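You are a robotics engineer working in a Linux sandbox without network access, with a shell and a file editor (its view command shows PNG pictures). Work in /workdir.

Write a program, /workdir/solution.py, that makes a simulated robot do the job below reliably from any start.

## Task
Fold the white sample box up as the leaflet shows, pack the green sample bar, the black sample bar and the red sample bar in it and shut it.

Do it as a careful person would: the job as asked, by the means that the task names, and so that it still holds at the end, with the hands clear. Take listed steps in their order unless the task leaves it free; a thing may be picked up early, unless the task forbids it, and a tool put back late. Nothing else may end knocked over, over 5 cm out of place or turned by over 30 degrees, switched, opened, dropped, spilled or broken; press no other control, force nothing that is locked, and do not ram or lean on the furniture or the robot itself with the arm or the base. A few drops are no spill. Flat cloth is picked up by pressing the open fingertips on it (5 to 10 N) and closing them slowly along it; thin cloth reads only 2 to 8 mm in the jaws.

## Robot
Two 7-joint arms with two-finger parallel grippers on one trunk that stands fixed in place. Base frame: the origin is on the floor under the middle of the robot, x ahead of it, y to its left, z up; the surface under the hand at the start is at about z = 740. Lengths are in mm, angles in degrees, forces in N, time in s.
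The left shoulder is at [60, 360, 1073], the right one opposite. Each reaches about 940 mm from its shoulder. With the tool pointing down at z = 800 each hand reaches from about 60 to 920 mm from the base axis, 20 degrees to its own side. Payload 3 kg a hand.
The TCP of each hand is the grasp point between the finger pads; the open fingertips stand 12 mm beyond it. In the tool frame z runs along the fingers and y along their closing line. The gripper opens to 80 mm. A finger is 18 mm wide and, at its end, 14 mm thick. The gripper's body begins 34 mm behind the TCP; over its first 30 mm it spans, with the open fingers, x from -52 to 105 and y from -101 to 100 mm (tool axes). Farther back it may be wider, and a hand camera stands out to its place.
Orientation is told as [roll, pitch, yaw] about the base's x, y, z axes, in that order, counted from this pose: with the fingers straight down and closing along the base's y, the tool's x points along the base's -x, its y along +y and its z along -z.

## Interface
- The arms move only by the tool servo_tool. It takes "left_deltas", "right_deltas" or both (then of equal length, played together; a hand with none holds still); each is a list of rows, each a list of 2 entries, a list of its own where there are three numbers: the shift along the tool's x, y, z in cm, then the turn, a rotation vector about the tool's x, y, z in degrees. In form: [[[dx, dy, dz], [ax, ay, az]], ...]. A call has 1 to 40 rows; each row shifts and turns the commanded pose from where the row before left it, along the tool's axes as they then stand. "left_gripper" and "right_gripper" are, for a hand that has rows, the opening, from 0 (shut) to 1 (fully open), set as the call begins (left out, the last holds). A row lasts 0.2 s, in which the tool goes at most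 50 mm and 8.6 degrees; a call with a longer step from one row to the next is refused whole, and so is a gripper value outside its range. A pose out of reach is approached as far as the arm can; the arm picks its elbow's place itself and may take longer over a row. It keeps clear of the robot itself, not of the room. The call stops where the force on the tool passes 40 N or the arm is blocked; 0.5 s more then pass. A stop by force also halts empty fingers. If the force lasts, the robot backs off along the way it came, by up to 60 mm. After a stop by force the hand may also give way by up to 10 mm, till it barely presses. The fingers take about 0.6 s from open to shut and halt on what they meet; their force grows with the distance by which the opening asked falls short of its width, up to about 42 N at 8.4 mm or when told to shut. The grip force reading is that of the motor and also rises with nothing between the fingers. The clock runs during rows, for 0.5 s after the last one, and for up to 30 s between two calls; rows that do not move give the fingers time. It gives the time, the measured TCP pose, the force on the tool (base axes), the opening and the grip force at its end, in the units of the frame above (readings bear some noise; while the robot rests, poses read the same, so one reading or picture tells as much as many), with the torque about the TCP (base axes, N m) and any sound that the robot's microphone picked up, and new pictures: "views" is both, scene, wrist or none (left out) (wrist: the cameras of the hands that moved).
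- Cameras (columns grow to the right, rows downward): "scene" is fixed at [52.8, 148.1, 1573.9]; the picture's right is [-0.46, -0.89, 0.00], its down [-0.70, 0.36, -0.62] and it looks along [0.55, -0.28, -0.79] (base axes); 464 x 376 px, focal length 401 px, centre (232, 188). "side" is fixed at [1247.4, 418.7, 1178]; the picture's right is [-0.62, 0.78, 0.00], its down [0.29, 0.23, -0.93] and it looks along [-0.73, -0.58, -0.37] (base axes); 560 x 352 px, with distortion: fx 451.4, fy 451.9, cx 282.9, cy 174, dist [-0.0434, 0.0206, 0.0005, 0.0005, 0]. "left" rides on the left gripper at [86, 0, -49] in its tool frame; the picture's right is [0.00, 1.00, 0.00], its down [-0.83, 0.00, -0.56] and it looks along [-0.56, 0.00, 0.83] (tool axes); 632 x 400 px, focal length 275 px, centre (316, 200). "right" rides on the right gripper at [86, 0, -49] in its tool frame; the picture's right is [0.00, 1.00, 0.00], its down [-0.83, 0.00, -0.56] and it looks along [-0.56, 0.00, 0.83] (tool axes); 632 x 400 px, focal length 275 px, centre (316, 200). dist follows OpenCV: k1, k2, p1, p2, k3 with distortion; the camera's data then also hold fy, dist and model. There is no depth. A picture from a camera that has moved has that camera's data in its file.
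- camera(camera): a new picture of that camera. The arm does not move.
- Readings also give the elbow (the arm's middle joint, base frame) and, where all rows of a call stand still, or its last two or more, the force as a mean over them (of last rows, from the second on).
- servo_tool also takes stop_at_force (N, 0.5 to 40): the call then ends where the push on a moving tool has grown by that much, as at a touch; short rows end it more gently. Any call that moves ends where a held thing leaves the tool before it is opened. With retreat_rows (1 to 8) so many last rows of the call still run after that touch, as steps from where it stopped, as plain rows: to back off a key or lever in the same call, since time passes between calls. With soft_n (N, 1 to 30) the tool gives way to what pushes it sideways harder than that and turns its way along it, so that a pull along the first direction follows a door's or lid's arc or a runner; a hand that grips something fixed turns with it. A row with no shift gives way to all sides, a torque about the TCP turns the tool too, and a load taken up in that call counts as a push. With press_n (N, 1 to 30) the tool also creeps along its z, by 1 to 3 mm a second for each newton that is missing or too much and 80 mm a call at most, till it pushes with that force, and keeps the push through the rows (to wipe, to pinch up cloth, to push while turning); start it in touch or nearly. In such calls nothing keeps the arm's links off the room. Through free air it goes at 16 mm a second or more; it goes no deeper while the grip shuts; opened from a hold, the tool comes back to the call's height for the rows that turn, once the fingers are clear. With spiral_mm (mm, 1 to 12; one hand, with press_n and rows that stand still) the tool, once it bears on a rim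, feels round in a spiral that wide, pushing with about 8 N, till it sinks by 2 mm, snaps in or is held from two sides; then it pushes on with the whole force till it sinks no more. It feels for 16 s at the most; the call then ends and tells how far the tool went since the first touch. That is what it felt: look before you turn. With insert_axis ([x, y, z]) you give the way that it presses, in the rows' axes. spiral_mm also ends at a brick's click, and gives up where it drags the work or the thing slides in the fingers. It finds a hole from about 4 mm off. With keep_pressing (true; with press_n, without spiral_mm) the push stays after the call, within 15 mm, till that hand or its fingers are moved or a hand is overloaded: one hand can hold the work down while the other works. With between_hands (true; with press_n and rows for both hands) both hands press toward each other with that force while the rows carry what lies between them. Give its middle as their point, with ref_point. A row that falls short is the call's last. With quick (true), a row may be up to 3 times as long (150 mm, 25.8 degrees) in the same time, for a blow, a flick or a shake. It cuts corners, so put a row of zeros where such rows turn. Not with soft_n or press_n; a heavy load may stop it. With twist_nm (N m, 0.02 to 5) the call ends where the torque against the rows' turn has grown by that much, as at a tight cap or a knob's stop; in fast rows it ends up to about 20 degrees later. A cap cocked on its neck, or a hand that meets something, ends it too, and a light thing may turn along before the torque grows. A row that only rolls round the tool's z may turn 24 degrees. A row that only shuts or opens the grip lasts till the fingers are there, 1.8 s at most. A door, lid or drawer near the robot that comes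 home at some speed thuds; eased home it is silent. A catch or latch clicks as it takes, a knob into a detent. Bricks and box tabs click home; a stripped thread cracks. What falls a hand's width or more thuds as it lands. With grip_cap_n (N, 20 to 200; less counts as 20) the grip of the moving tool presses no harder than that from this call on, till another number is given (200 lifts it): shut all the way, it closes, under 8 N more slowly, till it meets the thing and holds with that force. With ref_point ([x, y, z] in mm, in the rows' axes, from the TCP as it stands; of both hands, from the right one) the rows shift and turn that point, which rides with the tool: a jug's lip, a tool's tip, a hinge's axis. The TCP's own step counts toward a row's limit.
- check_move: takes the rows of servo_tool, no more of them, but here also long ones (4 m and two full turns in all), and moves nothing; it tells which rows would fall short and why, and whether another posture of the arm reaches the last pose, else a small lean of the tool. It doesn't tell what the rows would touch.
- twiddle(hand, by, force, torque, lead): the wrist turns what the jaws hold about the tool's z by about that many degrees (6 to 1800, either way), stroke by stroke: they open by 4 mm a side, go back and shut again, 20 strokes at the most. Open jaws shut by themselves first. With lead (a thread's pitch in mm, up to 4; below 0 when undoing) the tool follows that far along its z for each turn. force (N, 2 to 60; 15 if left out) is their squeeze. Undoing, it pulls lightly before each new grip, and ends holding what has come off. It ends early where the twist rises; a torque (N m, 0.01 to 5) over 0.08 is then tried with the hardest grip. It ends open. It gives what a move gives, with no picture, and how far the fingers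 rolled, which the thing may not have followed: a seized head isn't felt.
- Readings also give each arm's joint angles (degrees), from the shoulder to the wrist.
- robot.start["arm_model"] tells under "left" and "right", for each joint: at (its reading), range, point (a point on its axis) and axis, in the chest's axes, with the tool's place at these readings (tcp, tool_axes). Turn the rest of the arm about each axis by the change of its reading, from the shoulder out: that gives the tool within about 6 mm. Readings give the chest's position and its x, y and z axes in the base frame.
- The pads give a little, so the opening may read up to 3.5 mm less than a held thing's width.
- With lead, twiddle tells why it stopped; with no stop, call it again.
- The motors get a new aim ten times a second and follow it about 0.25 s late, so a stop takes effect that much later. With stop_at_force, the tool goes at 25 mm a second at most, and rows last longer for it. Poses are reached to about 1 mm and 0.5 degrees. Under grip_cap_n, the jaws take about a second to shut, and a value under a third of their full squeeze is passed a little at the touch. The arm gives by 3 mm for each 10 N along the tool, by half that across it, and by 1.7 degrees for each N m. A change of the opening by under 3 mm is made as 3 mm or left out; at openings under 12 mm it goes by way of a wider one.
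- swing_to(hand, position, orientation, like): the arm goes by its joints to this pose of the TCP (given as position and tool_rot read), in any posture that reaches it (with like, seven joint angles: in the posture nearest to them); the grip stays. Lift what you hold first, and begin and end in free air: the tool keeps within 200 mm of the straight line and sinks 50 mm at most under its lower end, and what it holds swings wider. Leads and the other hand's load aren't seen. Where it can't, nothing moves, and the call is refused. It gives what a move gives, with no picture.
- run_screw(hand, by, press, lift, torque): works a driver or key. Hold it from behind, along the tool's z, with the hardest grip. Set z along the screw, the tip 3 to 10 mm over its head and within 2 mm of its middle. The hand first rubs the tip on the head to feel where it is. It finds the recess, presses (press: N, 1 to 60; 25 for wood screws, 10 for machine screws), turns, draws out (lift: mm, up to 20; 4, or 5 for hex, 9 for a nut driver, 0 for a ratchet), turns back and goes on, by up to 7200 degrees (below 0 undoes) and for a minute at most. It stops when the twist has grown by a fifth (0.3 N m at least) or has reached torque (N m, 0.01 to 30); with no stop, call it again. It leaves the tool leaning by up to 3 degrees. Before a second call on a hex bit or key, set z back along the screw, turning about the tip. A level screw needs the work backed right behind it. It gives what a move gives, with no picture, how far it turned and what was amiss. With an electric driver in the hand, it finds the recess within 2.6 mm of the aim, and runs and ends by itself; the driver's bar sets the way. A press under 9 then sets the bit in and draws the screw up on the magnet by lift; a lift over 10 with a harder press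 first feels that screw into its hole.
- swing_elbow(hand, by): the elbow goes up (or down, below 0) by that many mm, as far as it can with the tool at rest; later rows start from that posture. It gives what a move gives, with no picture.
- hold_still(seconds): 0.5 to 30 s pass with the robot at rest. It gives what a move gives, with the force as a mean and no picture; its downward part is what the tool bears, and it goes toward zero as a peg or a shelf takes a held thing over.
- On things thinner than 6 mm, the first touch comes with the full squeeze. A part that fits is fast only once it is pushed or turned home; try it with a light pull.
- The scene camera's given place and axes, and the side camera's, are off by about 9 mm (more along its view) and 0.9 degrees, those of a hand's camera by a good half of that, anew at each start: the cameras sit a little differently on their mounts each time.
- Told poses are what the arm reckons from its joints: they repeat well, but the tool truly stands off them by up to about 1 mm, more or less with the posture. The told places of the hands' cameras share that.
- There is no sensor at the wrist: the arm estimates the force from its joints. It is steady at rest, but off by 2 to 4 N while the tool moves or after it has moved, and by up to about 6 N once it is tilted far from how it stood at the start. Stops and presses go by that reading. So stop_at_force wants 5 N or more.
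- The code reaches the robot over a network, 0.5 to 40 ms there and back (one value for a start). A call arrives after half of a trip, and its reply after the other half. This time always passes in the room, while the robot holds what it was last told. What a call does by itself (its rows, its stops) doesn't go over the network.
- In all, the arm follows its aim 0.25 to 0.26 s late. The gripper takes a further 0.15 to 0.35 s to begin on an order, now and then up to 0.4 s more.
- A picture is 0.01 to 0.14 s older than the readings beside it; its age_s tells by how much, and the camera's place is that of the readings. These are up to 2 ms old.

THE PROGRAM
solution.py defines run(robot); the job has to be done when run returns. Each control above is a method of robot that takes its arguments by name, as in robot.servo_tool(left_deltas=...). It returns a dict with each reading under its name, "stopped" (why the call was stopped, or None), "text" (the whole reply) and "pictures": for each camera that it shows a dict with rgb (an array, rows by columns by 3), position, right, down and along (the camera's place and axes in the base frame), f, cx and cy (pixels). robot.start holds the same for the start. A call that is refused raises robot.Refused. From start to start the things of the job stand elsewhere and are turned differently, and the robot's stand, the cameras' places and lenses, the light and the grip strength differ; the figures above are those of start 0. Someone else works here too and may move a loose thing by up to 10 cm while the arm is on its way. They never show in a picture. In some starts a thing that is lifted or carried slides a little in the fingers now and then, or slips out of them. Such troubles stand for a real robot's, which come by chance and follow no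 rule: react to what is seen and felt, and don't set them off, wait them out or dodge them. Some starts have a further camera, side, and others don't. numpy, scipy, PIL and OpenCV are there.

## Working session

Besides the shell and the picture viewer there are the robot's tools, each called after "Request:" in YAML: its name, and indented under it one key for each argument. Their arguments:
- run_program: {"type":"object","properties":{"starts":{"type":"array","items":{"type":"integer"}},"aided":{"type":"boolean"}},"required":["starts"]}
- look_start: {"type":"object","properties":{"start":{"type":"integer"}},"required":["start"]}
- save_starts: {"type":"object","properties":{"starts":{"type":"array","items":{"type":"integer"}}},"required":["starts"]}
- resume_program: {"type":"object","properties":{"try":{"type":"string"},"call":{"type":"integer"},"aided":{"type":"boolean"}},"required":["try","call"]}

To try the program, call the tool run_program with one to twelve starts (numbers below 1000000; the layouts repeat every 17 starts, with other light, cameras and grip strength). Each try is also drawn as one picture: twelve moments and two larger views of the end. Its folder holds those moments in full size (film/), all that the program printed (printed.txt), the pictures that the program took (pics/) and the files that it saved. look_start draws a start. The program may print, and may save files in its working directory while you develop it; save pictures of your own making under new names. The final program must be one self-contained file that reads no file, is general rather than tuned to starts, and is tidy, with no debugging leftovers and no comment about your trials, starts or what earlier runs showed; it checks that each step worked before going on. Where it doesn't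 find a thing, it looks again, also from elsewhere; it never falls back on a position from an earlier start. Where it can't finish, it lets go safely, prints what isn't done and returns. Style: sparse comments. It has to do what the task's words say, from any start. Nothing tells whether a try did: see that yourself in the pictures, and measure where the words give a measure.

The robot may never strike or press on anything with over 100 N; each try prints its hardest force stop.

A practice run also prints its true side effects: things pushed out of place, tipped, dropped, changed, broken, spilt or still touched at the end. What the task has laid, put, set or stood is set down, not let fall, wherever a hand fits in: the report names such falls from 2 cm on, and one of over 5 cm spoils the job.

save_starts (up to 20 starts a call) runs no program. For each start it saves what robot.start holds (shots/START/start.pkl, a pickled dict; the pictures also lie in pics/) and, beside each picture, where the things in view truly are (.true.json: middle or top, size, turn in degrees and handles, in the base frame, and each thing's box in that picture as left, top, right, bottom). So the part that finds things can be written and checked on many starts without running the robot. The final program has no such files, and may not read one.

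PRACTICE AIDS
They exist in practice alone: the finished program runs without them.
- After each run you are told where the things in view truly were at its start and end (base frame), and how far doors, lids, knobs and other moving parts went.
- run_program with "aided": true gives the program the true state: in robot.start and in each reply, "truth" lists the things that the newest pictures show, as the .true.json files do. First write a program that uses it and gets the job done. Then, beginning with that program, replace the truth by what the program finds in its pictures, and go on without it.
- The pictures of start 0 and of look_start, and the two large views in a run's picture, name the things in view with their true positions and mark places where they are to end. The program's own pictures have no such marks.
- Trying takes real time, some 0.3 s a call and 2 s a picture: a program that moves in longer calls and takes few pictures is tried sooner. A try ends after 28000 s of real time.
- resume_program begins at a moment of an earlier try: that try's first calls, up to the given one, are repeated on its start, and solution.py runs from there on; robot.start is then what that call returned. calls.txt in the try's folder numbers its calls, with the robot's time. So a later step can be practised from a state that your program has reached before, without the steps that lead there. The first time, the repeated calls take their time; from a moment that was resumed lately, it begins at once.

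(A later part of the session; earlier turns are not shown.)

```bash
cd /workdir && cat src/b_eyes.py
```

```text
def mirrored(half):
    return half + [(u, -v) for u, v in half[::-1]]


def strip(u0, u1, v):
    return mirrored([(u0, v), (u1, v)])


# Each panel of the flat blank: parent, a point on its crease, the way it extends, its outline.
PANELS = {
    'base': (None, None, None, strip(-BASE_U, BASE_U, BASE_V)),
    'front': ('base', (BASE_U, 0), 0, strip(BASE_U, 120, 96.5)),
    'top': ('front', (120, 0), 0, strip(120, 126.5, 94)),
    'inner': ('top', (126.5, 0), 0, mirrored([(126.5, 94), (168, 91.5)])),
    'back': ('base', (-BASE_U, 0), 180, strip(-BASE_U, -120, 96.5)),
    'lid': ('back', (-120, 0), 180, strip(-120, -262.5, LID_V)),
    'flap': ('lid', (-262.5, 0), 180, mirrored([(-262.5, 88.5), (-299, 77)])),
}
for _s in HANDS:
    for _part, _parent, _crease, _heading, _shape in (
            (('side', _s), 'base', (0, BASE_V), 90, [(-74, 96.5), (74, 96.5), (74, 140), (-74, 140)]),
            (('ear', _s, 1), ('side', _s), (74, 0), 0, [(74, 99), (129.5, 99), (129.5, 128.5), (109, 138.5), (74, 138.5)]),
            (('ear', _s, -1), ('side', _s), (-74, 0), 180, [(-74, 99), (-124.5, 99), (-124.5, 128.5), (-104, 138.5), (-74, 138.5)]),
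            (('wing', _s), 'lid', (0, LID_V), 90,
             [(-124, 92), (-130, 104), (-142, 115.5), (-163, 127.5), (-244, 128), (-259, 92)])):
        PANELS[_part] = (_parent, (_crease[0], _s * _crease[1]), _s * _heading, [(u, _s * v) for u, v in _shape])
HINGES = [part for part in PANELS if part != 'base']
SWING = {'side': 115, 'ear': 125, 'front': 100, 'top': 110, 'inner': 115, 'back': 95, 'lid': 100, 'flap': 125, 'wing': 100}


def soft(x, zero, one):
    return np.clip((x - zero) / (one - zero), 0, 1)


def grid(xs, ys):
    return np.array([(x, y) for x in xs for y in ys], float)


def around(value, span, step):
    return np.arange(value - span, value + span + step / 2, step)


def slab(outline, height):
    """The lower and the upper face of a flat piece, with six corners each."""
    outline = list(outline) + [outline[-1]] * (6 - len(outline))
    return np.array([[(u, v, z) for u, v in outline] for z in (0, height)], float)


def rim(slabs, is_cut, spacing):
    """Points along the outlines of slabs: rows of slab, corner, share of the way to the next, cut or creased."""
    rows = []
    for k, (face, _) in enumerate(slabs):
        for i in range(6):
            ends = face[[i, (i + 1) % 6], :2]
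            n = int(np.linalg.norm(ends[1] - ends[0]) / spacing)
            rows += [(k, i, (j + 0.5) / n, is_cut(k, ends)) for j in range(n)]
    return [np.array(column) for column in zip(*rows)]


def is_cut_edge(k, ends):
    part = list(PANELS)[k]
    creases = [PANELS[hinge][1:3] for hinge in HINGES if part in (hinge, PANELS[hinge][0])]
    return not any(np.abs((ends - point) @ cs(heading)).max() < 1 for point, heading in creases)


BLANK = np.array([slab(panel[3], CARD) for panel in PANELS.values()])
BLANK_RIM = rim(BLANK, is_cut_edge, 5)
BRICK = slab(strip(-BAR[0] / 2, BAR[0] / 2, BAR[1] / 2), BAR[2])[:, :4].reshape(8, 3)
HALO = (BRICK - 9 * UP) * (1 + 10 / BAR) + 9 * UP
PAGE = slab([(-211, 0), (211, 0), (211, -302), (-211, -302)], 1)[None]
PAGE_RIM = rim(PAGE, lambda k, ends: True, 6)
LEAFLET = PAGE @ rx(-60).T + 3 * UP


def folded(angle):
    """The blank's panels in the box frame, folded by these hinge angles."""
    placed = {'base': (np.eye(3), np.zeros(3))}
    for part in HINGES:
        parent, crease, heading, _ = PANELS[part]
        turn, point = rz(heading) @ ry(-angle[part]) @ rz(-heading), vec(*crease, CARD / 2)
        axes, origin = placed[parent]
        placed[part] = axes @ turn, origin + axes @ (point - turn @ point)
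    return np.array([flat @ axes.T + origin for flat, (axes, origin) in zip(BLANK, placed.values())])


class Camera:
    def __init__(self):
        self.mount = np.zeros(6)  # shift and turn from its told place
        self.wood = vec(-0.16, -0.33, -0.57)  # log colour of the wood against white card
        self.white = np.log(vec(190, 190, 190))


class Picture:
    """One view of a hand camera, with its colours taken relative to the table's wood."""

    ROWS = 268  # the fingers show below this row

    def __init__(self, shot, camera):
        self.camera = camera
        self.position = np.array(shot['position'], float)
        self.axes = np.stack([shot['right'], shot['down'], shot['along']], 1)
        self.lens = vec(shot['f'], shot.get('fy', shot['f'])), vec(shot['cx'], shot['cy']) - 0.5
        self.dist = shot.get('dist')
        self.settle()
        log = np.log(np.asarray(shot['rgb'])[:self.ROWS].astype(np.float32) + 4)
        warm, mid = log[..., 0] - log[..., 2], log[..., 1] - log[..., 2]
        wood = (warm > 0.25) & (mid > 0.35 * warm) & (mid < 0.8 * warm) & (log[..., 0] > 4.2)
        if wood.sum() > 3000:
            camera.white = np.median(log[wood], 0) - camera.wood
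        self.colour = cv2.GaussianBlur(log - camera.white.astype(np.float32), (0, 0), 0.8)
        red, green, blue = np.moveaxis(self.colour, -1, 0)
        self.light, self.warm, self.green = (red + green + blue) / 3, red - blue, green - (red + blue) / 2
        self.tones = np.dstack([self.light, -2.5 * self.warm])
        self.wood = (soft(self.warm, 0.15, 0.3) * soft(self.warm, 0.75, 0.6) * soft(self.green, -0.07, -0.02)
                     * soft(self.green, 0.16, 0.1) * soft(self.light, -1.4, -1.1))
        grey = soft(np.abs(self.warm) + np.abs(self.green), 0.3, 0.17)
        self.card = (grey * (soft(self.light, -0.6, -0.3) - 0.3 * soft(self.light, -0.9, -1.3))
                     - (1 - grey) * (0.3 + 0.7 * soft(self.light, -0.95, -0.6)))
        self.marble = {'green': soft(self.green, 0.13, 0.22) * soft(np.abs(self.warm + 0.2), 0.45, 0.3),
                       'black': soft(np.abs(self.green), 0.16, 0.1) * soft(self.light, -0.55, -0.75) * soft(self.light + 5 * self.warm, -0.85, -1.2),
                       'red': soft(self.green, -0.09, -0.18) * soft(self.warm, 0.15, 0.3)}

    def settle(self):
        """Applies the camera's offset on its mount."""
        self.eye = self.position + self.axes @ self.camera.mount[:3]
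        self.eye_axes = self.axes @ about(self.camera.mount[3:])

    def project(self, points):
        local = (points - self.eye) @ self.eye_axes
        xy = local[..., :2] / np.maximum(local[..., 2:], 20)
        if self.dist is not None:
            k1, k2, _, _, k3 = self.dist
            r2 = np.minimum((xy ** 2).sum(-1, keepdims=True), 2.5)
            xy = xy * (1 + r2 * (k1 + r2 * (k2 + r2 * k3)))
        return xy * self.lens[0] + self.lens[1]

    def sees(self, pixels, margin=0):
        return ((pixels >= margin) & (pixels <= np.array(self.light.shape[::-1]) - 1 - margin)).all(-1)

    def pick(self, image, pixels):
        """Nearest pixel values; 0 outside the picture."""
        index = np.clip(np.rint(pixels), 0, np.array(image.shape[1::-1]) - 1).astype(int)
        return image[index[..., 1], index[..., 0]] * self.sees(pixels)

    def cover(self, solids):
        """The mask of the pixels that these convex solids cover."""
        mask = np.zeros(self.light.shape, np.uint8)
        for pixels in self.project(np.asarray(solids)):
            cv2.fillConvexPoly(mask, cv2.convexHull(np.rint(pixels.reshape(-1, 2) * 8).astype(np.int32)), 1, shift=3)
        return mask > 0


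class Edges:
    """The points on the outlines of card faces at which a picture should show an edge."""

    def __init__(self, picture, slabs, rim):
        owner, corner, t, cut = rim
        across = slabs[:, 1, 0] - slabs[:, 0, 0]
        upper = ((picture.eye - slabs[:, 0, 0]) * across).sum(1) > 0
        faces = slabs[np.arange(len(slabs)), upper.astype(int)]
        facing = across * np.where(upper, 1, -1)[:, None] / np.linalg.norm(across, axis=1, keepdims=True)
        sides = np.roll(faces, -1, 1) - faces
        outward = np.cross(sides, facing[:, None])
        outward *= np.sign(((faces - faces.mean(1, keepdims=True)) * outward).sum(-1, keepdims=True))
        outward /= np.linalg.norm(outward, axis=-1, keepdims=True) + 1e-9
        points = faces[owner, corner] + sides[owner, corner] * t[:, None]
        pixels = picture.project(points)
        along = picture.project(points + 0.01 * sides[owner, corner]) - pixels
        normal = along @ [[0, -1], [1, 0]] / (np.linalg.norm(along, axis=1, keepdims=True) + 1e-9)
        normal *= np.sign(((picture.project(points + outward[owner, corner]) - pixels) * normal).sum(1, keepdims=True))

        # Where each line of sight crosses each face's plane, and how far inside its outline.
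        rays = points - picture.eye
        slope = rays @ facing.T
        depth = ((faces[:, 0] - picture.eye) * facing).sum(1) / np.where(np.abs(slope) < 1e-6, 1e-6, slope)
        beyond = (((picture.eye - faces) * outward).sum(-1)
                  + depth[..., None] * (rays @ outward.reshape(-1, 3).T).reshape(len(rays), -1, 6))
        inside = np.where(outward.any(-1), beyond, -np.inf).max(-1) < np.where(cut, 2.5, -1)[:, None]
        inside[np.arange(len(owner)), owner] = False
        hidden = (inside & (depth > 0) & (depth < 0.996)).any(1)
        backed = picture.pick(picture.cover(faces), pixels + 2.5 * normal)
        brown = cut & ((rays * outward[owner, corner]).sum(1) < -0.45 * np.linalg.norm(rays, axis=1))
        shown = ~hidden & picture.sees(pixels, 3)

        # A cut edge shows as a brown strip; with card behind it, its far side is an edge too.
        near, far = np.flatnonzero(shown & (brown | ~backed)), np.flatnonzero(shown & brown & backed)
        keep = np.r_[near, far]
        self.picture, self.normal, self.cut = picture, np.r_[normal[near], -normal[far]], cut[keep]
        self.at = owner[keep], np.r_[upper[owner[near]], ~upper[owner[far]]].astype(int), corner[keep], t[keep, None]

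    def pixels(self, slabs):
        owner, face, corner, t = self.at
        return self.picture.project(slabs[owner, face, corner] * (1 - t) + slabs[owner, face, (corner + 1) % 6] * t)

    def contrast(self, slabs, reach):
        """How much lighter or greyer it is inside than outside, at whole pixel offsets up to `reach`."""
        at = self.pixels(slabs)[:, None] + self.normal[:, None] * np.arange(-reach - 1, reach + 2)[:, None]
        if not len(at):
            return np.zeros((0, 2 * reach + 1))
        tones = cv2.remap(self.picture.tones, at.astype(np.float32), None, cv2.INTER_LINEAR, borderMode=cv2.BORDER_REPLICATE)
        return np.linalg.norm(np.maximum(tones[:, :-2] - tones[:, 2:], 0), axis=-1)

    def match(self, slabs, reach):
        """Where the picture has its edge near each point, and how far that can be trusted."""
        contrast = self.contrast(slabs, reach + 1)
        offsets = np.arange(-reach, reach + 1)
        peak = (contrast[:, 1:-1] >= contrast[:, :-2]) & (contrast[:, 1:-1] >= contrast[:, 2:])
        strength = peak * np.minimum(contrast[:, 1:-1], 0.6)
        best = np.argmax(strength * (1 - 0.5 * np.abs(offsets) / reach), 1)
        rows = np.arange(len(best))
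        low, mid, high = (contrast[rows, best + k] for k in range(3))
        offset = offsets[best] + np.clip(0.5 * (high - low) / np.maximum(2 * mid - low - high, 1e-3), -0.5, 0.5)
        trust = soft(strength[rows, best], 0.1, 0.45) * np.where(self.cut, 1, 0.5)
        return self.pixels(slabs) + self.normal * offset[:, None], trust


def refine(pictures, model, rim, values, spread, reaches):
    """Fits a model's outlines to the pictures' edges.

    `model` turns values into slabs; `spread` is how far each value is expected to be off.
    Returns the values and the share of the outline that lies on an edge.
    """
    values = expected = np.array(values, float)
    for reach in reaches:
        slabs = model(values)
        found = [(edges, *edges.match(slabs, reach)) for edges in (Edges(picture, slabs, rim) for picture in pictures)]
        trust = np.concatenate([weight for _, _, weight in found])
        if len(trust) < 20:
            return values, 0.0

        def misses(values):
            slabs = model(values)
            return np.concatenate([((edges.pixels(slabs) - target) * edges.normal).sum(1) for edges, target, _ in found])

        def residuals(x):
            miss, scale = misses(expected + spread * x), 0.25 * reach + 0.2
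            return np.r_[trust * scale * np.sign(miss) * np.sqrt(np.log1p((miss / scale) ** 2)), 0.5 * x]

        values = expected + spread * least_squares(residuals, (values - expected) / spread, max_nfev=12, ftol=1e-4).x
    return values, np.mean((np.abs(misses(values)) < 1.3) & (trust > 0.1))


def search(pictures, terms, places, yaws):
    """Scores frames on a grid; `terms` pair points of the frame with a map of each picture.

    Returns the frames at the best places, best first.
    """
    places = np.c_[places, np.zeros(len(places))]
    scores = np.zeros((len(yaws), len(places)))
    for points, of in terms:
        maps = [cv2.GaussianBlur(of(picture).astype(np.float32), (0, 0), 1.2) for picture in pictures]
        for i, yaw in enumerate(yaws):
            world = Frame(0, 0, yaw).world(points) + places[:, None]
            scores[i] += sum(picture.pick(image, picture.project(world)).mean(1) for picture, image in zip(pictures, maps))
    best, left = [], scores.max(0)
    while len(best) < 4 and np.isfinite(left).any():
        k = left.argmax()
        best.append(Frame(*places[k, :2], yaws[scores[:, k].argmax()]))
        left[np.linalg.norm(places - places[k], axis=1) < 35] = -np.inf
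    return best


def climb(score, values, steps, shrinks):
    """Raises a score by changing one value at a time, in ever smaller steps."""
    values, best = np.array(values, float), score(values)
    for step in [np.diag(steps) / 2 ** k for k in range(shrinks)]:
        for _ in range(12):
            before = best
            for change in [*step, *-step]:
                better = score(values + change)
                if better > best:
                    values, best = values + change, better
            if best == before:
                break
    return values, best


class BoxFit:
    """Fits the box's place and hinge angles to a pair of pictures."""

    def __init__(self, pictures, bars, expected):
        self.pictures, self.expected = pictures, expected
        bricks = np.reshape([bar.world(BRICK) for bar in bars], (-1, 8, 3))
        self.bases = [np.where(picture.cover(bricks), -picture.card, picture.card) for picture in pictures]

    def area(self, slabs):
        """How well the colours agree: card where the box is, but for the bars that lie in view on its base."""
        total = 0
        for picture, base in zip(self.pictures, self.bases):
            others = picture.cover(slabs[1:])
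            total += picture.card[others].sum() + base[picture.cover(slabs[:1]) & ~others].sum()
        return total

    def score(self, box, angle):
        slabs = box.world(folded(angle))
        contrast = np.vstack([Edges(picture, slabs, BLANK_RIM).contrast(slabs, 1) for picture in self.pictures])
        lines = soft((contrast * (0.8, 1, 0.8)).max(1), 0.05, 0.35) - 0.4
        surprise = sum(min(abs(angle[part] - self.expected[part]) / 25, 1) for part in HINGES)
        return self.area(slabs) / 60 + lines.sum() - 12 * surprise

    def place(self, box, angle):
        slabs = folded(angle)
        values, _ = climb(lambda p: self.area(Frame(*p).world(slabs)), (*box.xy, box.yaw), (8, 8, 3), 3)
        frames = [self.settle(frame, angle, [], (5, 3))[0] for frame in (box, Frame(*values))]
        return max(frames, key=lambda frame: self.score(frame, angle))

    def settle(self, box, angle, parts, reaches):
        def angles(values):
            return {**angle, **dict(zip(parts, values[3:]))}

        values, share = refine(self.pictures, lambda p: Frame(*p[:3]).world(folded(angles(p))), BLANK_RIM,
                               [*box.xy, box.yaw] + [angle[part] for part in parts], np.r_[9, 9, 3, [2.5] * len(parts)], reaches)
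        return Frame(*values[:3]), angles(values), share

    def swing(self, box, angle, part):
        def turned(values):
            return max(({**angle, part: a} for a in values), key=lambda other: self.score(box, other))

        most = SWING[part if isinstance(part, str) else part[0]]
        coarse = turned([angle[part], *range(0, most + 1, 5)])[part]
        return turned(np.clip(around(coarse, 3, 1.5), 0, most))

    def fit(self, box, angle, parts):
        box = self.place(box, angle)
        for _ in range(2):
            start = angle
            for part in parts:
                angle = self.swing(box, angle, part)
            if max(abs(angle[part] - start[part]) for part in HINGES) < 10:
                break
            box = self.place(box, angle)
        box, angle, share = self.settle(box, angle, parts, (3, 2))
        return self.score(box, angle), share, box, angle


class Bar(Frame):
    """The frame of a bar's underside; xy is under its middle, and z is 0 when it lies on the table."""

    def __init__(self, x, y, yaw, z=0.0, roll=0.0, pitch=0.0):
        super().__init__(x, y, yaw, z)
        self.values = vec(x, y, yaw, z, roll, pitch)
        self.axes = self.axes @ ry(pitch) @ rx(roll)
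        self.origin = self.origin + BAR[2] / 2 * (UP - self.axes[:, 2])
        self.level = z < 9 and max(abs(roll), abs(pitch)) < 8


class BarFit:
    """Fits a bar of one colour to the pictures in which it lies in full view."""

    def __init__(self, pictures, name, guess):
        self.views = [(picture, picture.marble[name].astype(np.float32), (picture.marble[name] - picture.wood).astype(np.float32))
                      for picture in pictures if picture.sees(picture.project(guess.world(BRICK[4:])), -2).all()]

    def means(self, bar):
        """Evidence for the bar on its top and round it, and the amount of its colour round it."""
        rows = []
        for picture, colour, evidence in self.views:
            top, body, halo = (picture.cover([bar.world(solid)]) for solid in (BRICK[4:], BRICK, HALO))
            top, ring = top.view(np.uint8), (halo & ~body).view(np.uint8)
            rows.append([cv2.mean(evidence, top)[0], cv2.mean(evidence, ring)[0], cv2.mean(colour, ring)[0]])
        return np.mean(rows, 0)

    def fit(self, guess, steps):
        free = np.flatnonzero(steps)

        def bar(values):
            full = guess.values.copy()
            full[free] = values
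            return Bar(*full)

        def score(values):
            return self.means(bar(values)) @ (1, -0.6, 0) - np.abs(bar(values).values[4:]).max() // 50

        values, best = climb(score, guess.values[free], np.take(steps, free), 4)
        return best, bar(values)

    def best(self, guess):
        """The fitted bar and a rating from 0 to 1. Its height and tilt need two views."""
        if not self.views:
            return 0, None
        if len(self.views) == 1:
            _, bar = self.fit(guess, (4, 4, 6, 0, 0, 0))
        else:
            score, bar = self.fit(guess, (4, 4, 6, 4, 0, 0))
            if bar.z > 7:
                starts = [Bar(*bar.values[:4], *tilt) for tilt in ((0, 25), (0, -25), (25, 0), (-25, 0))]
                tilted = max((self.fit(start, (4, 4, 6, 4, 8, 8)) for start in starts), key=lambda fit: fit[0])
                bar = tilted[1] if tilted[0] > score + 0.03 else bar
            else:
                _, bar = self.fit(Bar(*bar.values[:3]), (1, 1, 2, 0, 0, 0))
        return self.means(bar) @ (1, 0, -1), bar


class Eyes:
    def __init__(self, robot):
        self.robot = robot
        self.cameras = {h: Camera() for h in HANDS}

    def picture(self, h):
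        return Picture(self.robot.camera(camera=HANDS[h])['pictures'][HANDS[h]], self.cameras[h])

    @staticmethod
    def box_terms(angle):
        faces = folded(angle)[:, 1]
        inside = (0.8 * faces + 0.2 * faces.mean(1, keepdims=True)).reshape(-1, 3)
        ring = np.unique([(*(corner[:2] + d), 0) for corner in faces.reshape(-1, 3)
                          for d in ((18, 0), (-18, 0), (0, 18), (0, -18))], axis=0)
        hulls = [cv2.convexHull(face[:, :2].astype(np.float32)) for face in faces]
        clear = [max(cv2.pointPolygonTest(hull, tuple(p[:2]), True) for hull in hulls) < -12 for p in ring]
        return [(inside, lambda picture: picture.card), (ring[clear], lambda picture: -picture.card)]

    def find_box(self, pictures, angle, places, yaws):
        terms = self.box_terms(angle)
        box = search(pictures, terms, places, yaws)[0]
        return search(pictures, terms, box.xy + grid(around(0, 24, 6), around(0, 24, 6)), around(box.yaw, 10, 2))[0]

    def calibrate(self, pictures, box):
        """Finds how the cameras sit on their mounts and how they show white, from several views of the flat blank."""
        def model(values):
            self.cameras[1].mount, self.cameras[-1].mount = values[3:9], values[9:]
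            for picture in pictures:
                picture.settle()
            return Frame(*values[:3]).world(BLANK)

        values, share = refine(pictures, model, BLANK_RIM, np.r_[box.xy, box.yaw, np.zeros(12)],
                               np.r_[20, 20, 5, [4, 4, 9, 0.5, 0.5, 0.5] * 2], (16, 12, 9, 6, 3, 2))
        model(values)
        self.share = share
        if share < 0.7:
            return None
        box = Frame(*values[:3])
        for camera in self.cameras.values():
            tint = np.median(np.vstack([picture.colour[picture.cover(box.world(BLANK))]
                                        for picture in pictures if picture.camera is camera]), 0)
            camera.wood -= tint - tint.mean()
        return box

    def read_box(self, pictures, box, expected, before, parts, bars):
        """The box's frame and the angles of these hinges, or None.

        Starts from the angles that the last action should have given and from those before it.
        """
        fitter = BoxFit(pictures, bars, expected)
        guesses = [expected] + [before] * (max(abs(expected[part] - before[part]) for part in HINGES) > 20)
        fits = [fitter.fit(box, angle, parts) for angle in guesses]
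        if max(share for _, share, _, _ in fits) < 0.7:
            near = box.xy + grid(around(0, 140, 20), around(0, 140, 20))
            fits += [fitter.fit(self.find_box(pictures, angle, near, around(box.yaw, 48, 8)), angle, parts) for angle in guesses]
        _, share, box, angle = max(fits, key=lambda fit: fit[0])
        self.share = share
        return (box, angle) if share > 0.6 else None

    @staticmethod
    def table_edge(pictures, point, across, along):
        """The outermost place where the wood ends; a view from outside also shows the table's side."""
        found = []
        for picture in pictures:
            inner, outer = (picture.project(np.array([[(*point(a + d, b), TABLE) for b in along] for a in across], float))
                            for d in np.array([-1, 1]) * (across[1] - across[0]) * 2)
            step = (picture.pick(picture.wood, inner) - picture.pick(picture.wood, outer)) * picture.sees(inner) * picture.sees(outer)
            score = np.convolve(step.mean(1), np.ones(5) / 5, 'same')
            if score.max() > 0.25:
                found.append(score.argmax())
        return across[int(np.percentile(found, 30))] if found else None

    def table_edges(self, pictures):
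        left = self.table_edge(pictures, lambda y, x: (x, y), range(-100, 300, 2), range(300, 850, 10))
        if left is None:
            return None, None
        return left, self.table_edge(pictures, lambda x, y: (x, y), range(400, 100, -2), range(left - 300, left, 10))

    @staticmethod
    def find_leaflets(pictures):
        """The leaflets on either side of the bars; each frame lies under the middle of one's lower edge."""
        leaflets = []
        for end, xs in ((1, range(600, 900, 6)), (-1, range(800, 1100, 6))):
            page = [(x, 9) for x in range(-120, 0, 14)] + [(-7, z) for z in (20, 35, 50, 70, 90)]
            table = [(x, 10) for x in range(-120, 20, 14)] + [(14, y) for y in (0, -10, -20)]
            terms = [(np.array([(end * x, -0.58 * z, z + 3) for x, z in page]), lambda picture: picture.card),
                     (np.array([(end * x, y, 0) for x, y in table]), lambda picture: -picture.card)]
            corner = search(pictures, terms, grid(xs, range(-560, -150, 6)), range(-20, 21, 4))[0]
            values, share = refine(pictures, lambda p: Frame(*p).world(LEAFLET), PAGE_RIM,
                                   (*corner.world((-211 * end, 0, 0))[:2], corner.yaw), vec(9, 9, 3), (6, 3, 2))
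            Eyes.log = getattr(Eyes, 'log', []) + [(Frame(*values).world((211 * end, 0, 0))[:2], round(values[2]), round(share, 2))]
            if share > 0.3:
                leaflets.append(Frame(*values))
        return leaflets

    def find_bar(self, pictures, name, places, like):
        """The bar of this colour at one of the places, or None; `like` gives its likely height and tilt."""
        middles = np.c_[places, np.full(len(places), TABLE + like.z + BAR[2])]
        places = places[np.max([picture.pick(picture.marble[name], picture.project(middles)) for picture in pictures], 0) > 0.5]
        if not len(places):
            return None
        top = np.c_[grid((-38, -30, -10, 10, 30, 38), (-15, 0, 15)), np.full(18, like.z + BAR[2])]
        ring = np.c_[np.r_[grid((-30, 0, 30), (-33, 33)), grid((-56, 56), (-10, 10))], np.full(10, like.z + 12)]
        terms = [(top, lambda picture: picture.marble[name] - picture.wood), (ring, lambda picture: -0.6 * picture.marble[name])]
        guesses = [Bar(*frame.xy, like.yaw + wrap(frame.yaw - like.yaw, 180), *like.values[3:])
                   for frame in search(pictures, terms, places, range(0, 180, 10))]
        self.fits = [BarFit(pictures, name, guess).best(guess) for guess in guesses]
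        rating, bar = max(self.fits, key=lambda fit: fit[0])
        return bar if rating > 0.5 else None
```

```bash
cd /workdir && sed -n 1,330p src/c_job.py
```

```text
def on_lid(back, lid, r, depth=0.0):
    """(u, z) of the point r along the lid and `depth` inside it, at these two hinge angles."""
    (c0, s0), (c1, s1) = cs(back), cs(back + lid)
    return -BASE_U - WALL * c0 - r * c1 + depth * s1, CARD / 2 + WALL * s0 + r * s1 + depth * c1


def ramp(*keys, n=6):
    """Rows of values running evenly from each key to the next."""
    keys = np.array(keys, float)
    return [a + (b - a) * (k + 1) / n for a, b in zip(keys, keys[1:]) for k in range(n)]


def gap_to(points, frame, half):
    """Distance of points on the table from a rectangle; below 0 inside it."""
    d = np.abs((points - frame.xy) @ frame.axes[:2, :2]) - half
    return np.linalg.norm(np.maximum(d, 0), axis=-1) + np.minimum(d.max(-1), 0)


def outline(frame, half):
    ring = [(a, b) for a in np.linspace(-1, 1, 7) for b in np.linspace(-1, 1, 7) if 1 in (abs(a), abs(b))]
    return frame.xy + (np.array(ring) * half) @ frame.axes[:2, :2].T


class Job:
    def __init__(self, robot):
        self.arms = Arms(robot)
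        self.eyes = Eyes(robot)
        self.box = None
        self.seen = dict.fromkeys(HINGES, 0.0)
        self.angle = dict(self.seen)
        self.bars = {}
        self.crowded = set()
        self.leaflets = []
        self.left_edge = self.near_edge = None
        self.pictures = []
        self.locked = False
        self.doing, self.attempt = 'finding the box', 0

    # Looking

    def view(self, frame, u, v, z, yaw=90):
        """Pictures from both hands, held side by side over the frame."""
        arms = self.arms
        arms.move({h: [arms.raised(h, 110), frame.pose((u, v * h, z), rz(-yaw * h))] for h in HANDS}, rest=1)
        for h in HANDS:
            arms.straighten(h)
        arms.sync()
        return [self.eyes.picture(h) for h in HANDS]

    def overview(self, x=520):
        return self.view(Frame(x, -90), 0, 205, 380)

    def survey(self):
        self.arms.move({h: [self.arms.raised(h, 380)] for h in HANDS}, grip=0)
        for x in (520, 580, 460):
            pictures = self.overview(x)
            self.box = self.eyes.find_box(pictures, self.angle, grid(range(380, 780, 20), range(-400, 200, 20)), range(-90, 91, 8))
            over = Frame(520, self.box.xy[1])
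            pictures += self.view(over, 120, 150, 330, 180) + self.view(over, -120, 150, 330, 0)
            self.box = self.eyes.calibrate(pictures, self.box)
            self.left_edge, self.near_edge = self.eyes.table_edges(pictures)
            if self.box is not None and self.left_edge is not None:
                self.scan_bars()
                return
        raise Stuck('the flat box was not found')

    def look(self):
        """Finds the box and reads its hinge angles."""
        loose = [part for part in HINGES if not (self.locked and part in LOCKED)]
        packed = [bar for bar in self.bars.values() if self.in_box(bar)]
        for attempt in range(4):
            u, z = ((-50, 280), (-20, 380))[attempt % 2]
            self.pictures = self.view(Frame(*self.box.xy), u, 135, z) if attempt < 2 else self.overview(440 + 40 * attempt)
            found = self.eyes.read_box(self.pictures, self.box, self.angle, self.seen, loose, packed)
            if found:
                self.box, self.seen = found
                self.angle = dict(self.seen)
                return
        raise Stuck('the box is lost from sight')

    def note_bars(self, pictures):
        places = grid(range(350, 1050, 6), range(-560, self.left_edge, 6))
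        for name in SLOTS:
            bar = self.eyes.find_bar(pictures, name, places, Bar(0, 0, 0))
            if bar is not None:
                self.bars[name] = bar
            elif name in self.bars and self.in_box(self.bars[name]):
                del self.bars[name]

    def scan_bars(self, x=660):
        pictures = self.view(Frame(x, self.left_edge - 230), 0, 150, 380, 0)
        self.note_bars(pictures)
        return pictures

    # Steps

    def work(self):
        self.survey()
        self.look()
        for s in HANDS:
            self.step('folding up a side', lambda: self.angle['side', s] > 62, lambda: self.fold_side(s), self.first_place)
        for f in (-1, 1):
            for s in HANDS:
                self.step('turning in an ear', lambda: self.angle['ear', s, f] > 62, lambda: self.fold_ear(s, f),
                          self.first_place)
        self.step('rolling over the front wall', lambda: self.angle['top'] + self.angle['inner'] > 150, self.fold_front,
                  self.first_place)
        self.step('locking the tabs', lambda: self.locked, self.lock_tabs)
        for s in HANDS:
            self.step('creasing a back ear', lambda: self.angle['ear', s, -1] > 85, lambda: self.tuck_ear(s), self.lid_place)
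        self.step('folding up the flap', lambda: self.angle['flap'] > 85, self.fold_flap, self.lid_place)
        for s in HANDS:
            self.step('folding up a wing', lambda: self.angle['wing', s] > 38, lambda: self.fold_wing(s), self.lid_place)
        self.step('raising the back wall', lambda: self.angle['back'] > 28, self.raise_back, self.last_place)
        self.leaflets = self.eyes.find_leaflets(self.scan_bars())
        self.look()
        for name in SLOTS:
            self.step(f'packing the {name} bar', lambda: self.packed(name), lambda: self.pack(name), self.last_place, 10)
        self.step('shutting the lid', self.is_shut, self.shut, self.last_place, 6)

    def step(self, name, done, act, place=None, tries=4):
        """Repeats an action, with the box at its place, till a look shows that it has worked."""
        self.doing, self.attempt, moves = name, 0, 0
        while not done():
            if self.attempt == tries or moves == 8:
                raise Stuck('it did not work after several tries')
            try:
                if place and self.astray(place()):
                    moves += 1
                    (self.shift if self.locked else self.drag)(place())
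                else:
                    self.attempt += 1
                    act()
            except (Blocked, self.arms.robot.Refused) as why:
                print(f'{name}: {why}')
                self.let_go()
            self.look()

    def let_go(self):
        arms = self.arms
        for h in HANDS:
            try:
                width = float(arms.read(h, 'grip_width'))
                if width > 2:
                    arms.grip(h, min(width + 10, 80))
                if arms.tip(h)[2] < TABLE + 200:
                    arms.go(h, shifted(arms.aim[h], -50 * arms.aim[h][1][:, 2]), step=10)
                    arms.go(h, arms.raised(h, 200), step=25)
            except (Blocked, arms.robot.Refused):
                arms.sync()

    # Where the box is worked on: at the table's left edge, far from the leaflet and short of the bars

    def place(self, x, room):
        nearest = min((outline(bar, BAR[:2] / 2)[:, 0].min() for bar in self.bars.values()
                       if gap_to(bar.xy, self.box, (BASE_U, BASE_V)) > 0), default=np.inf)
        return Frame(np.clip(nearest - room, x - 40, x), self.left_edge - 92)

    def first_place(self):
        return self.place(500, 210)

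    def lid_place(self):
        # The flap's edge must lie well on the table or well beyond it, for a finger to catch it.
        length = BASE_U + WALL + LID + FLAP
        on, off = self.near_edge + length + 36, self.near_edge + length - 18
        return self.place(max(on, 575) if on < 600 else min(off, 575), 115)

    def last_place(self):
        return Frame(545, self.left_edge - 92)

    def astray(self, place):
        return np.linalg.norm(self.box.xy - place.xy) > 11 or abs(self.box.yaw) > 3.5

    def slide_box(self, place, poses):
        """Moves the hands that hold the box as one with it; `poses` gives them for a box frame."""
        n = int(max(np.linalg.norm(place.xy - self.box.xy) / 12, abs(wrap(place.yaw - self.box.yaw)) / 2.5)) + 1
        rows = [poses(self.box.toward(place, (k + 1) / n)) for k in range(n)]
        self.arms.move({h: [row[h] for row in rows] for h in rows[0]}, rest=2)
        self.box = place

    def drag(self, place):
        """Slides the blank under two fingertips, one behind the other."""
        def strain(spots):
            cost = 0
            for box in (self.box, place):
                at = {h: box.world((*spots[h], 0))[:2] for h in HANDS}
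                far = np.array([np.linalg.norm(at[h] - shoulder(h)) for h in HANDS])
                cost += (3 * np.maximum(far - 760, 0) + 0.3 * np.maximum(470 - far, 0)).sum()
                cost += max(at[-1][1] - at[1][1], 0) + sum(max(self.near_edge + 30 - x, 0) * 3 for x, _ in at.values())
            return cost

        def poses(box, z):
            return {h: box.pose((*spots[h], z), sideways(h, 10)) for h in HANDS}

        arms = self.arms
        spots = min(({f: (u, 12 * f + 8), -f: (u - 225, 8 - 12 * f)} for f in HANDS for u in (30, 110)), key=strain)
        arms.move({h: [pose] for h, pose in poses(self.box, 70).items()}, grip=0)
        arms.move({h: [pose] for h, pose in poses(self.box, 9).items()}, guard=12)
        if arms.lean(dict.fromkeys(HANDS, -UP), 10, 7, 16) is None:
            raise Blocked('no card under the fingers')
        held = {h: (self.box.local(p), self.box.axes.T @ axes) for h, (p, axes) in arms.aim.items()}
        self.slide_box(place, lambda box: {h: (box.world(p), box.axes @ axes) for h, (p, axes) in held.items()})

    def pinch_front(self, h, v=0, lean=0):
        def pose(box, z=18):
            return box.pose((BASE_U - 3.2, v, z), sideways(h, lean))

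        self.arms.go(h, pose(self.box, 100), pose(self.box, 58), grip=34, step=30)
        self.arms.go(h, pose(self.box), guard=12)
        if not 5 < self.arms.grip(h, 0, 5) < 16:
            raise Blocked('the front wall is not between the fingers')
        return pose

    def unpinch(self, h, pose):
        self.arms.grip(h, 34, 3)
        self.arms.go(h, pose(self.box, 110), grip=34, step=25)

    def shift(self, place):
        h = 1 if self.box.xy[1] > 0 else -1
        pose = self.pinch_front(h)
        self.slide_box(place, lambda box: {h: pose(box)})
        self.unpinch(h, pose)

    # Folding

    def hold_down(self, h, u, v, turn, force, other):
        """Pins the card with shut fingers while the other hand waits at the pose `other`."""
        arms = self.arms
        z = CARD - min((turn @ DOWN @ vec(x, y, 0))[2] for x in (-7, 7) for y in (-13, 13))
        arms.move({h: [self.box.pose((u, v + 25 * h, 105), turn)], -h: [other]}, grip=0)
        arms.go(h, self.box.pose((u, v, 60), turn), self.box.pose((u, v, z + 5), turn), guard=14)
        if arms.lean({h: -UP}, force + 2 * min(self.attempt - 1, 2), 10, 26) is None:
            raise Blocked('no card under the fingers')

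    def lift_edge(self, h, hinge, heading, length, turn, angle, holder):
        """Catches a panel's free edge with the outside of the shut fingers.

        Returns a function that gives the hand's pose for the panel's angle.
        """
        arms, out = self.arms, rz(heading)[:, 0]

        def pose(a, r, lift=0):
            c, s = cs(a)
            return self.box.pose(vec(*hinge, CARD / 2) + out * (r * c + 14) + UP * (r * s - 2 * max(c, 0) + lift), turn)

        def beside(lift):
            return shifted(pose(angle, length - 10, lift), self.box.axes @ out * (10 * cs(angle)[0] + 6))

        self.hold_down(-h, *holder, beside(95))
        arms.go(h, beside(45))
        arms.go(h, beside(5), guard=12)
        arms.go(h, beside(-0.7), step=0.8)
        # An arm that pulls toward its body rises a little, so that push is aimed downward.
        inward = -self.box.axes @ out - 0.17 * max(out[0], 0) * UP
        gone = arms.lean({h: inward}, 12 + 2 * min(self.attempt, 4), 7, 24 if angle < 15 else 16)
        if gone is None and angle < 15:
            raise Blocked('the edge was missed')
        first = length + 6 - gone if angle < 15 else length - 10
        return lambda a: pose(a, np.interp(a, (25, 60), (first, length - 10)))

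    def start_angle(self, part):
        return self.angle[part] if self.angle[part] > 6 else 0

    def fold_over(self, h, part, hinge, length, holder, top, hold):
        angle = self.start_angle(part)
        pose = self.lift_edge(h, hinge, 90 * h, length, np.eye(3), angle, holder)
        self.arms.go(h, *[pose(a) for a in np.linspace(angle, top, int((top - angle) / 5) + 2)[1:]], rest=2)
        if hold:
            self.arms.wait(hold)
        away = shifted(pose(0.45 * top), self.box.axes @ vec(0, 22 * h, 8))
        self.arms.go(h, *[pose(a) for a in np.linspace(top, 0.55 * top, 6)], away, shifted(away, 70 * UP))
        self.angle[part] = 0.56 * top

    def fold_side(self, s):
        # Card springs back to under 0.6 of its deepest fold, so creases are overbent and held.
        self.fold_over(s, ('side', s), (35, s * (BASE_V - 0.5)), WALL, (-35, -s * 41, sideways(-s, 12), 22), 136, 5)

    def lid_holder(self, h, u, v, yaw, roll, lean):
        return u, -h * v, rz(-h * yaw) @ ry(-roll) @ sideways(h, lean), 22

    def fold_wing(self, s):
        # The wings are left springy: their rubbing on the sides is what keeps the lid shut.
        self.fold_over(s, ('wing', s), (-205, s * LID_V), WING, self.lid_holder(-s, -167, -43, 38, -12, 19),
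                       92 + 6 * self.attempt, 0)

    def fold_flap(self):
        arms, angle, top = self.arms, self.start_angle('flap'), 172
        hinge, out, r = vec(-BASE_U - WALL - LID, 15, CARD / 2), vec(-1, 0, 0), FLAP - 10

        def spun(t):
            c, s = cs(t)
            return self.box.pose(hinge + out * (2 + 14 * c + 8 * s) + UP * (r - 4), ry(-t / 9) @ rz(t - 90))

        def over(a):
            c, s = cs(a)
            return self.box.pose(hinge + (r - 2) * (out * c + UP * s) + 9 * (out * s - UP * c), ry(-10), (0, 0, 3))

        pose = self.lift_edge(1, hinge[:2], 180, FLAP, rz(-90), angle, self.lid_holder(-1, -170, -42, 47, 13, 21))
        arms.go(1, *[pose(a) for a in np.linspace(angle, 85, 18)[1:]], *[spun(t) for t in range(0, 91, 15)],
                *[over(a) for a in np.linspace(95, top, 16)], rest=2)
        arms.wait(5)
        arms.go(1, *[over(a) for a in np.linspace(top, 90, 7)], shifted(over(90), 80 * UP))
        self.angle['flap'] = 0.58 * top

    def fold_ear(self, s, f):
        """Turns an ear in with the fingers loosely astride it; f is 1 at the front, -1 at the back."""
        arms, side, start = self.arms, self.angle['side', s], self.start_angle(('ear', s, f))

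        def pose(a, z=27, wall=86):
            lean, (c, n), d = rx(-s * (90 - wall)), cs(a), 39 + 2 * f
            point = vec(f * 74, s * BASE_V, CARD / 2) + lean @ vec(f * c * d, -s * n * d, z)
            return self.box.pose(point, lean @ rz(-s * f * a - (0 if f > 0 else 180 * s)))

        holder = (-200, -s * 20, sideways(-s, 8)) if f > 0 else (150, -s * 20, rz(s * 20) @ sideways(-s, 12))
        self.hold_down(-s, *holder, 12, pose(start, 110))
        arms.go(s, pose(start, 55, side), grip=26, rest=2)
        arms.go(s, pose(start, 27, side), guard=12)
        arms.go(s, pose(start), grip=6, rest=4)
        arms.go(s, *[pose(a) for a in np.arange(start + 5, 146, 5)], guard=15)
        arms.wait(5)
        arms.go(s, *[pose(a) for a in range(138, 80, -7)], pose(85, 90), grip=14)
        self.angle['ear', s, f] = 80

    def tuck_ear(self, s):
        """Overbends a back ear till it rests square and no longer stands in the back wall's way."""
        def pose(a, z=40, back=0):
            c, n = cs(a)
            return self.box.pose((-74 - 34 * c - 1.5 * n - back, s * (BASE_V - 34 * n + 1.5 * c - 9), z),
```

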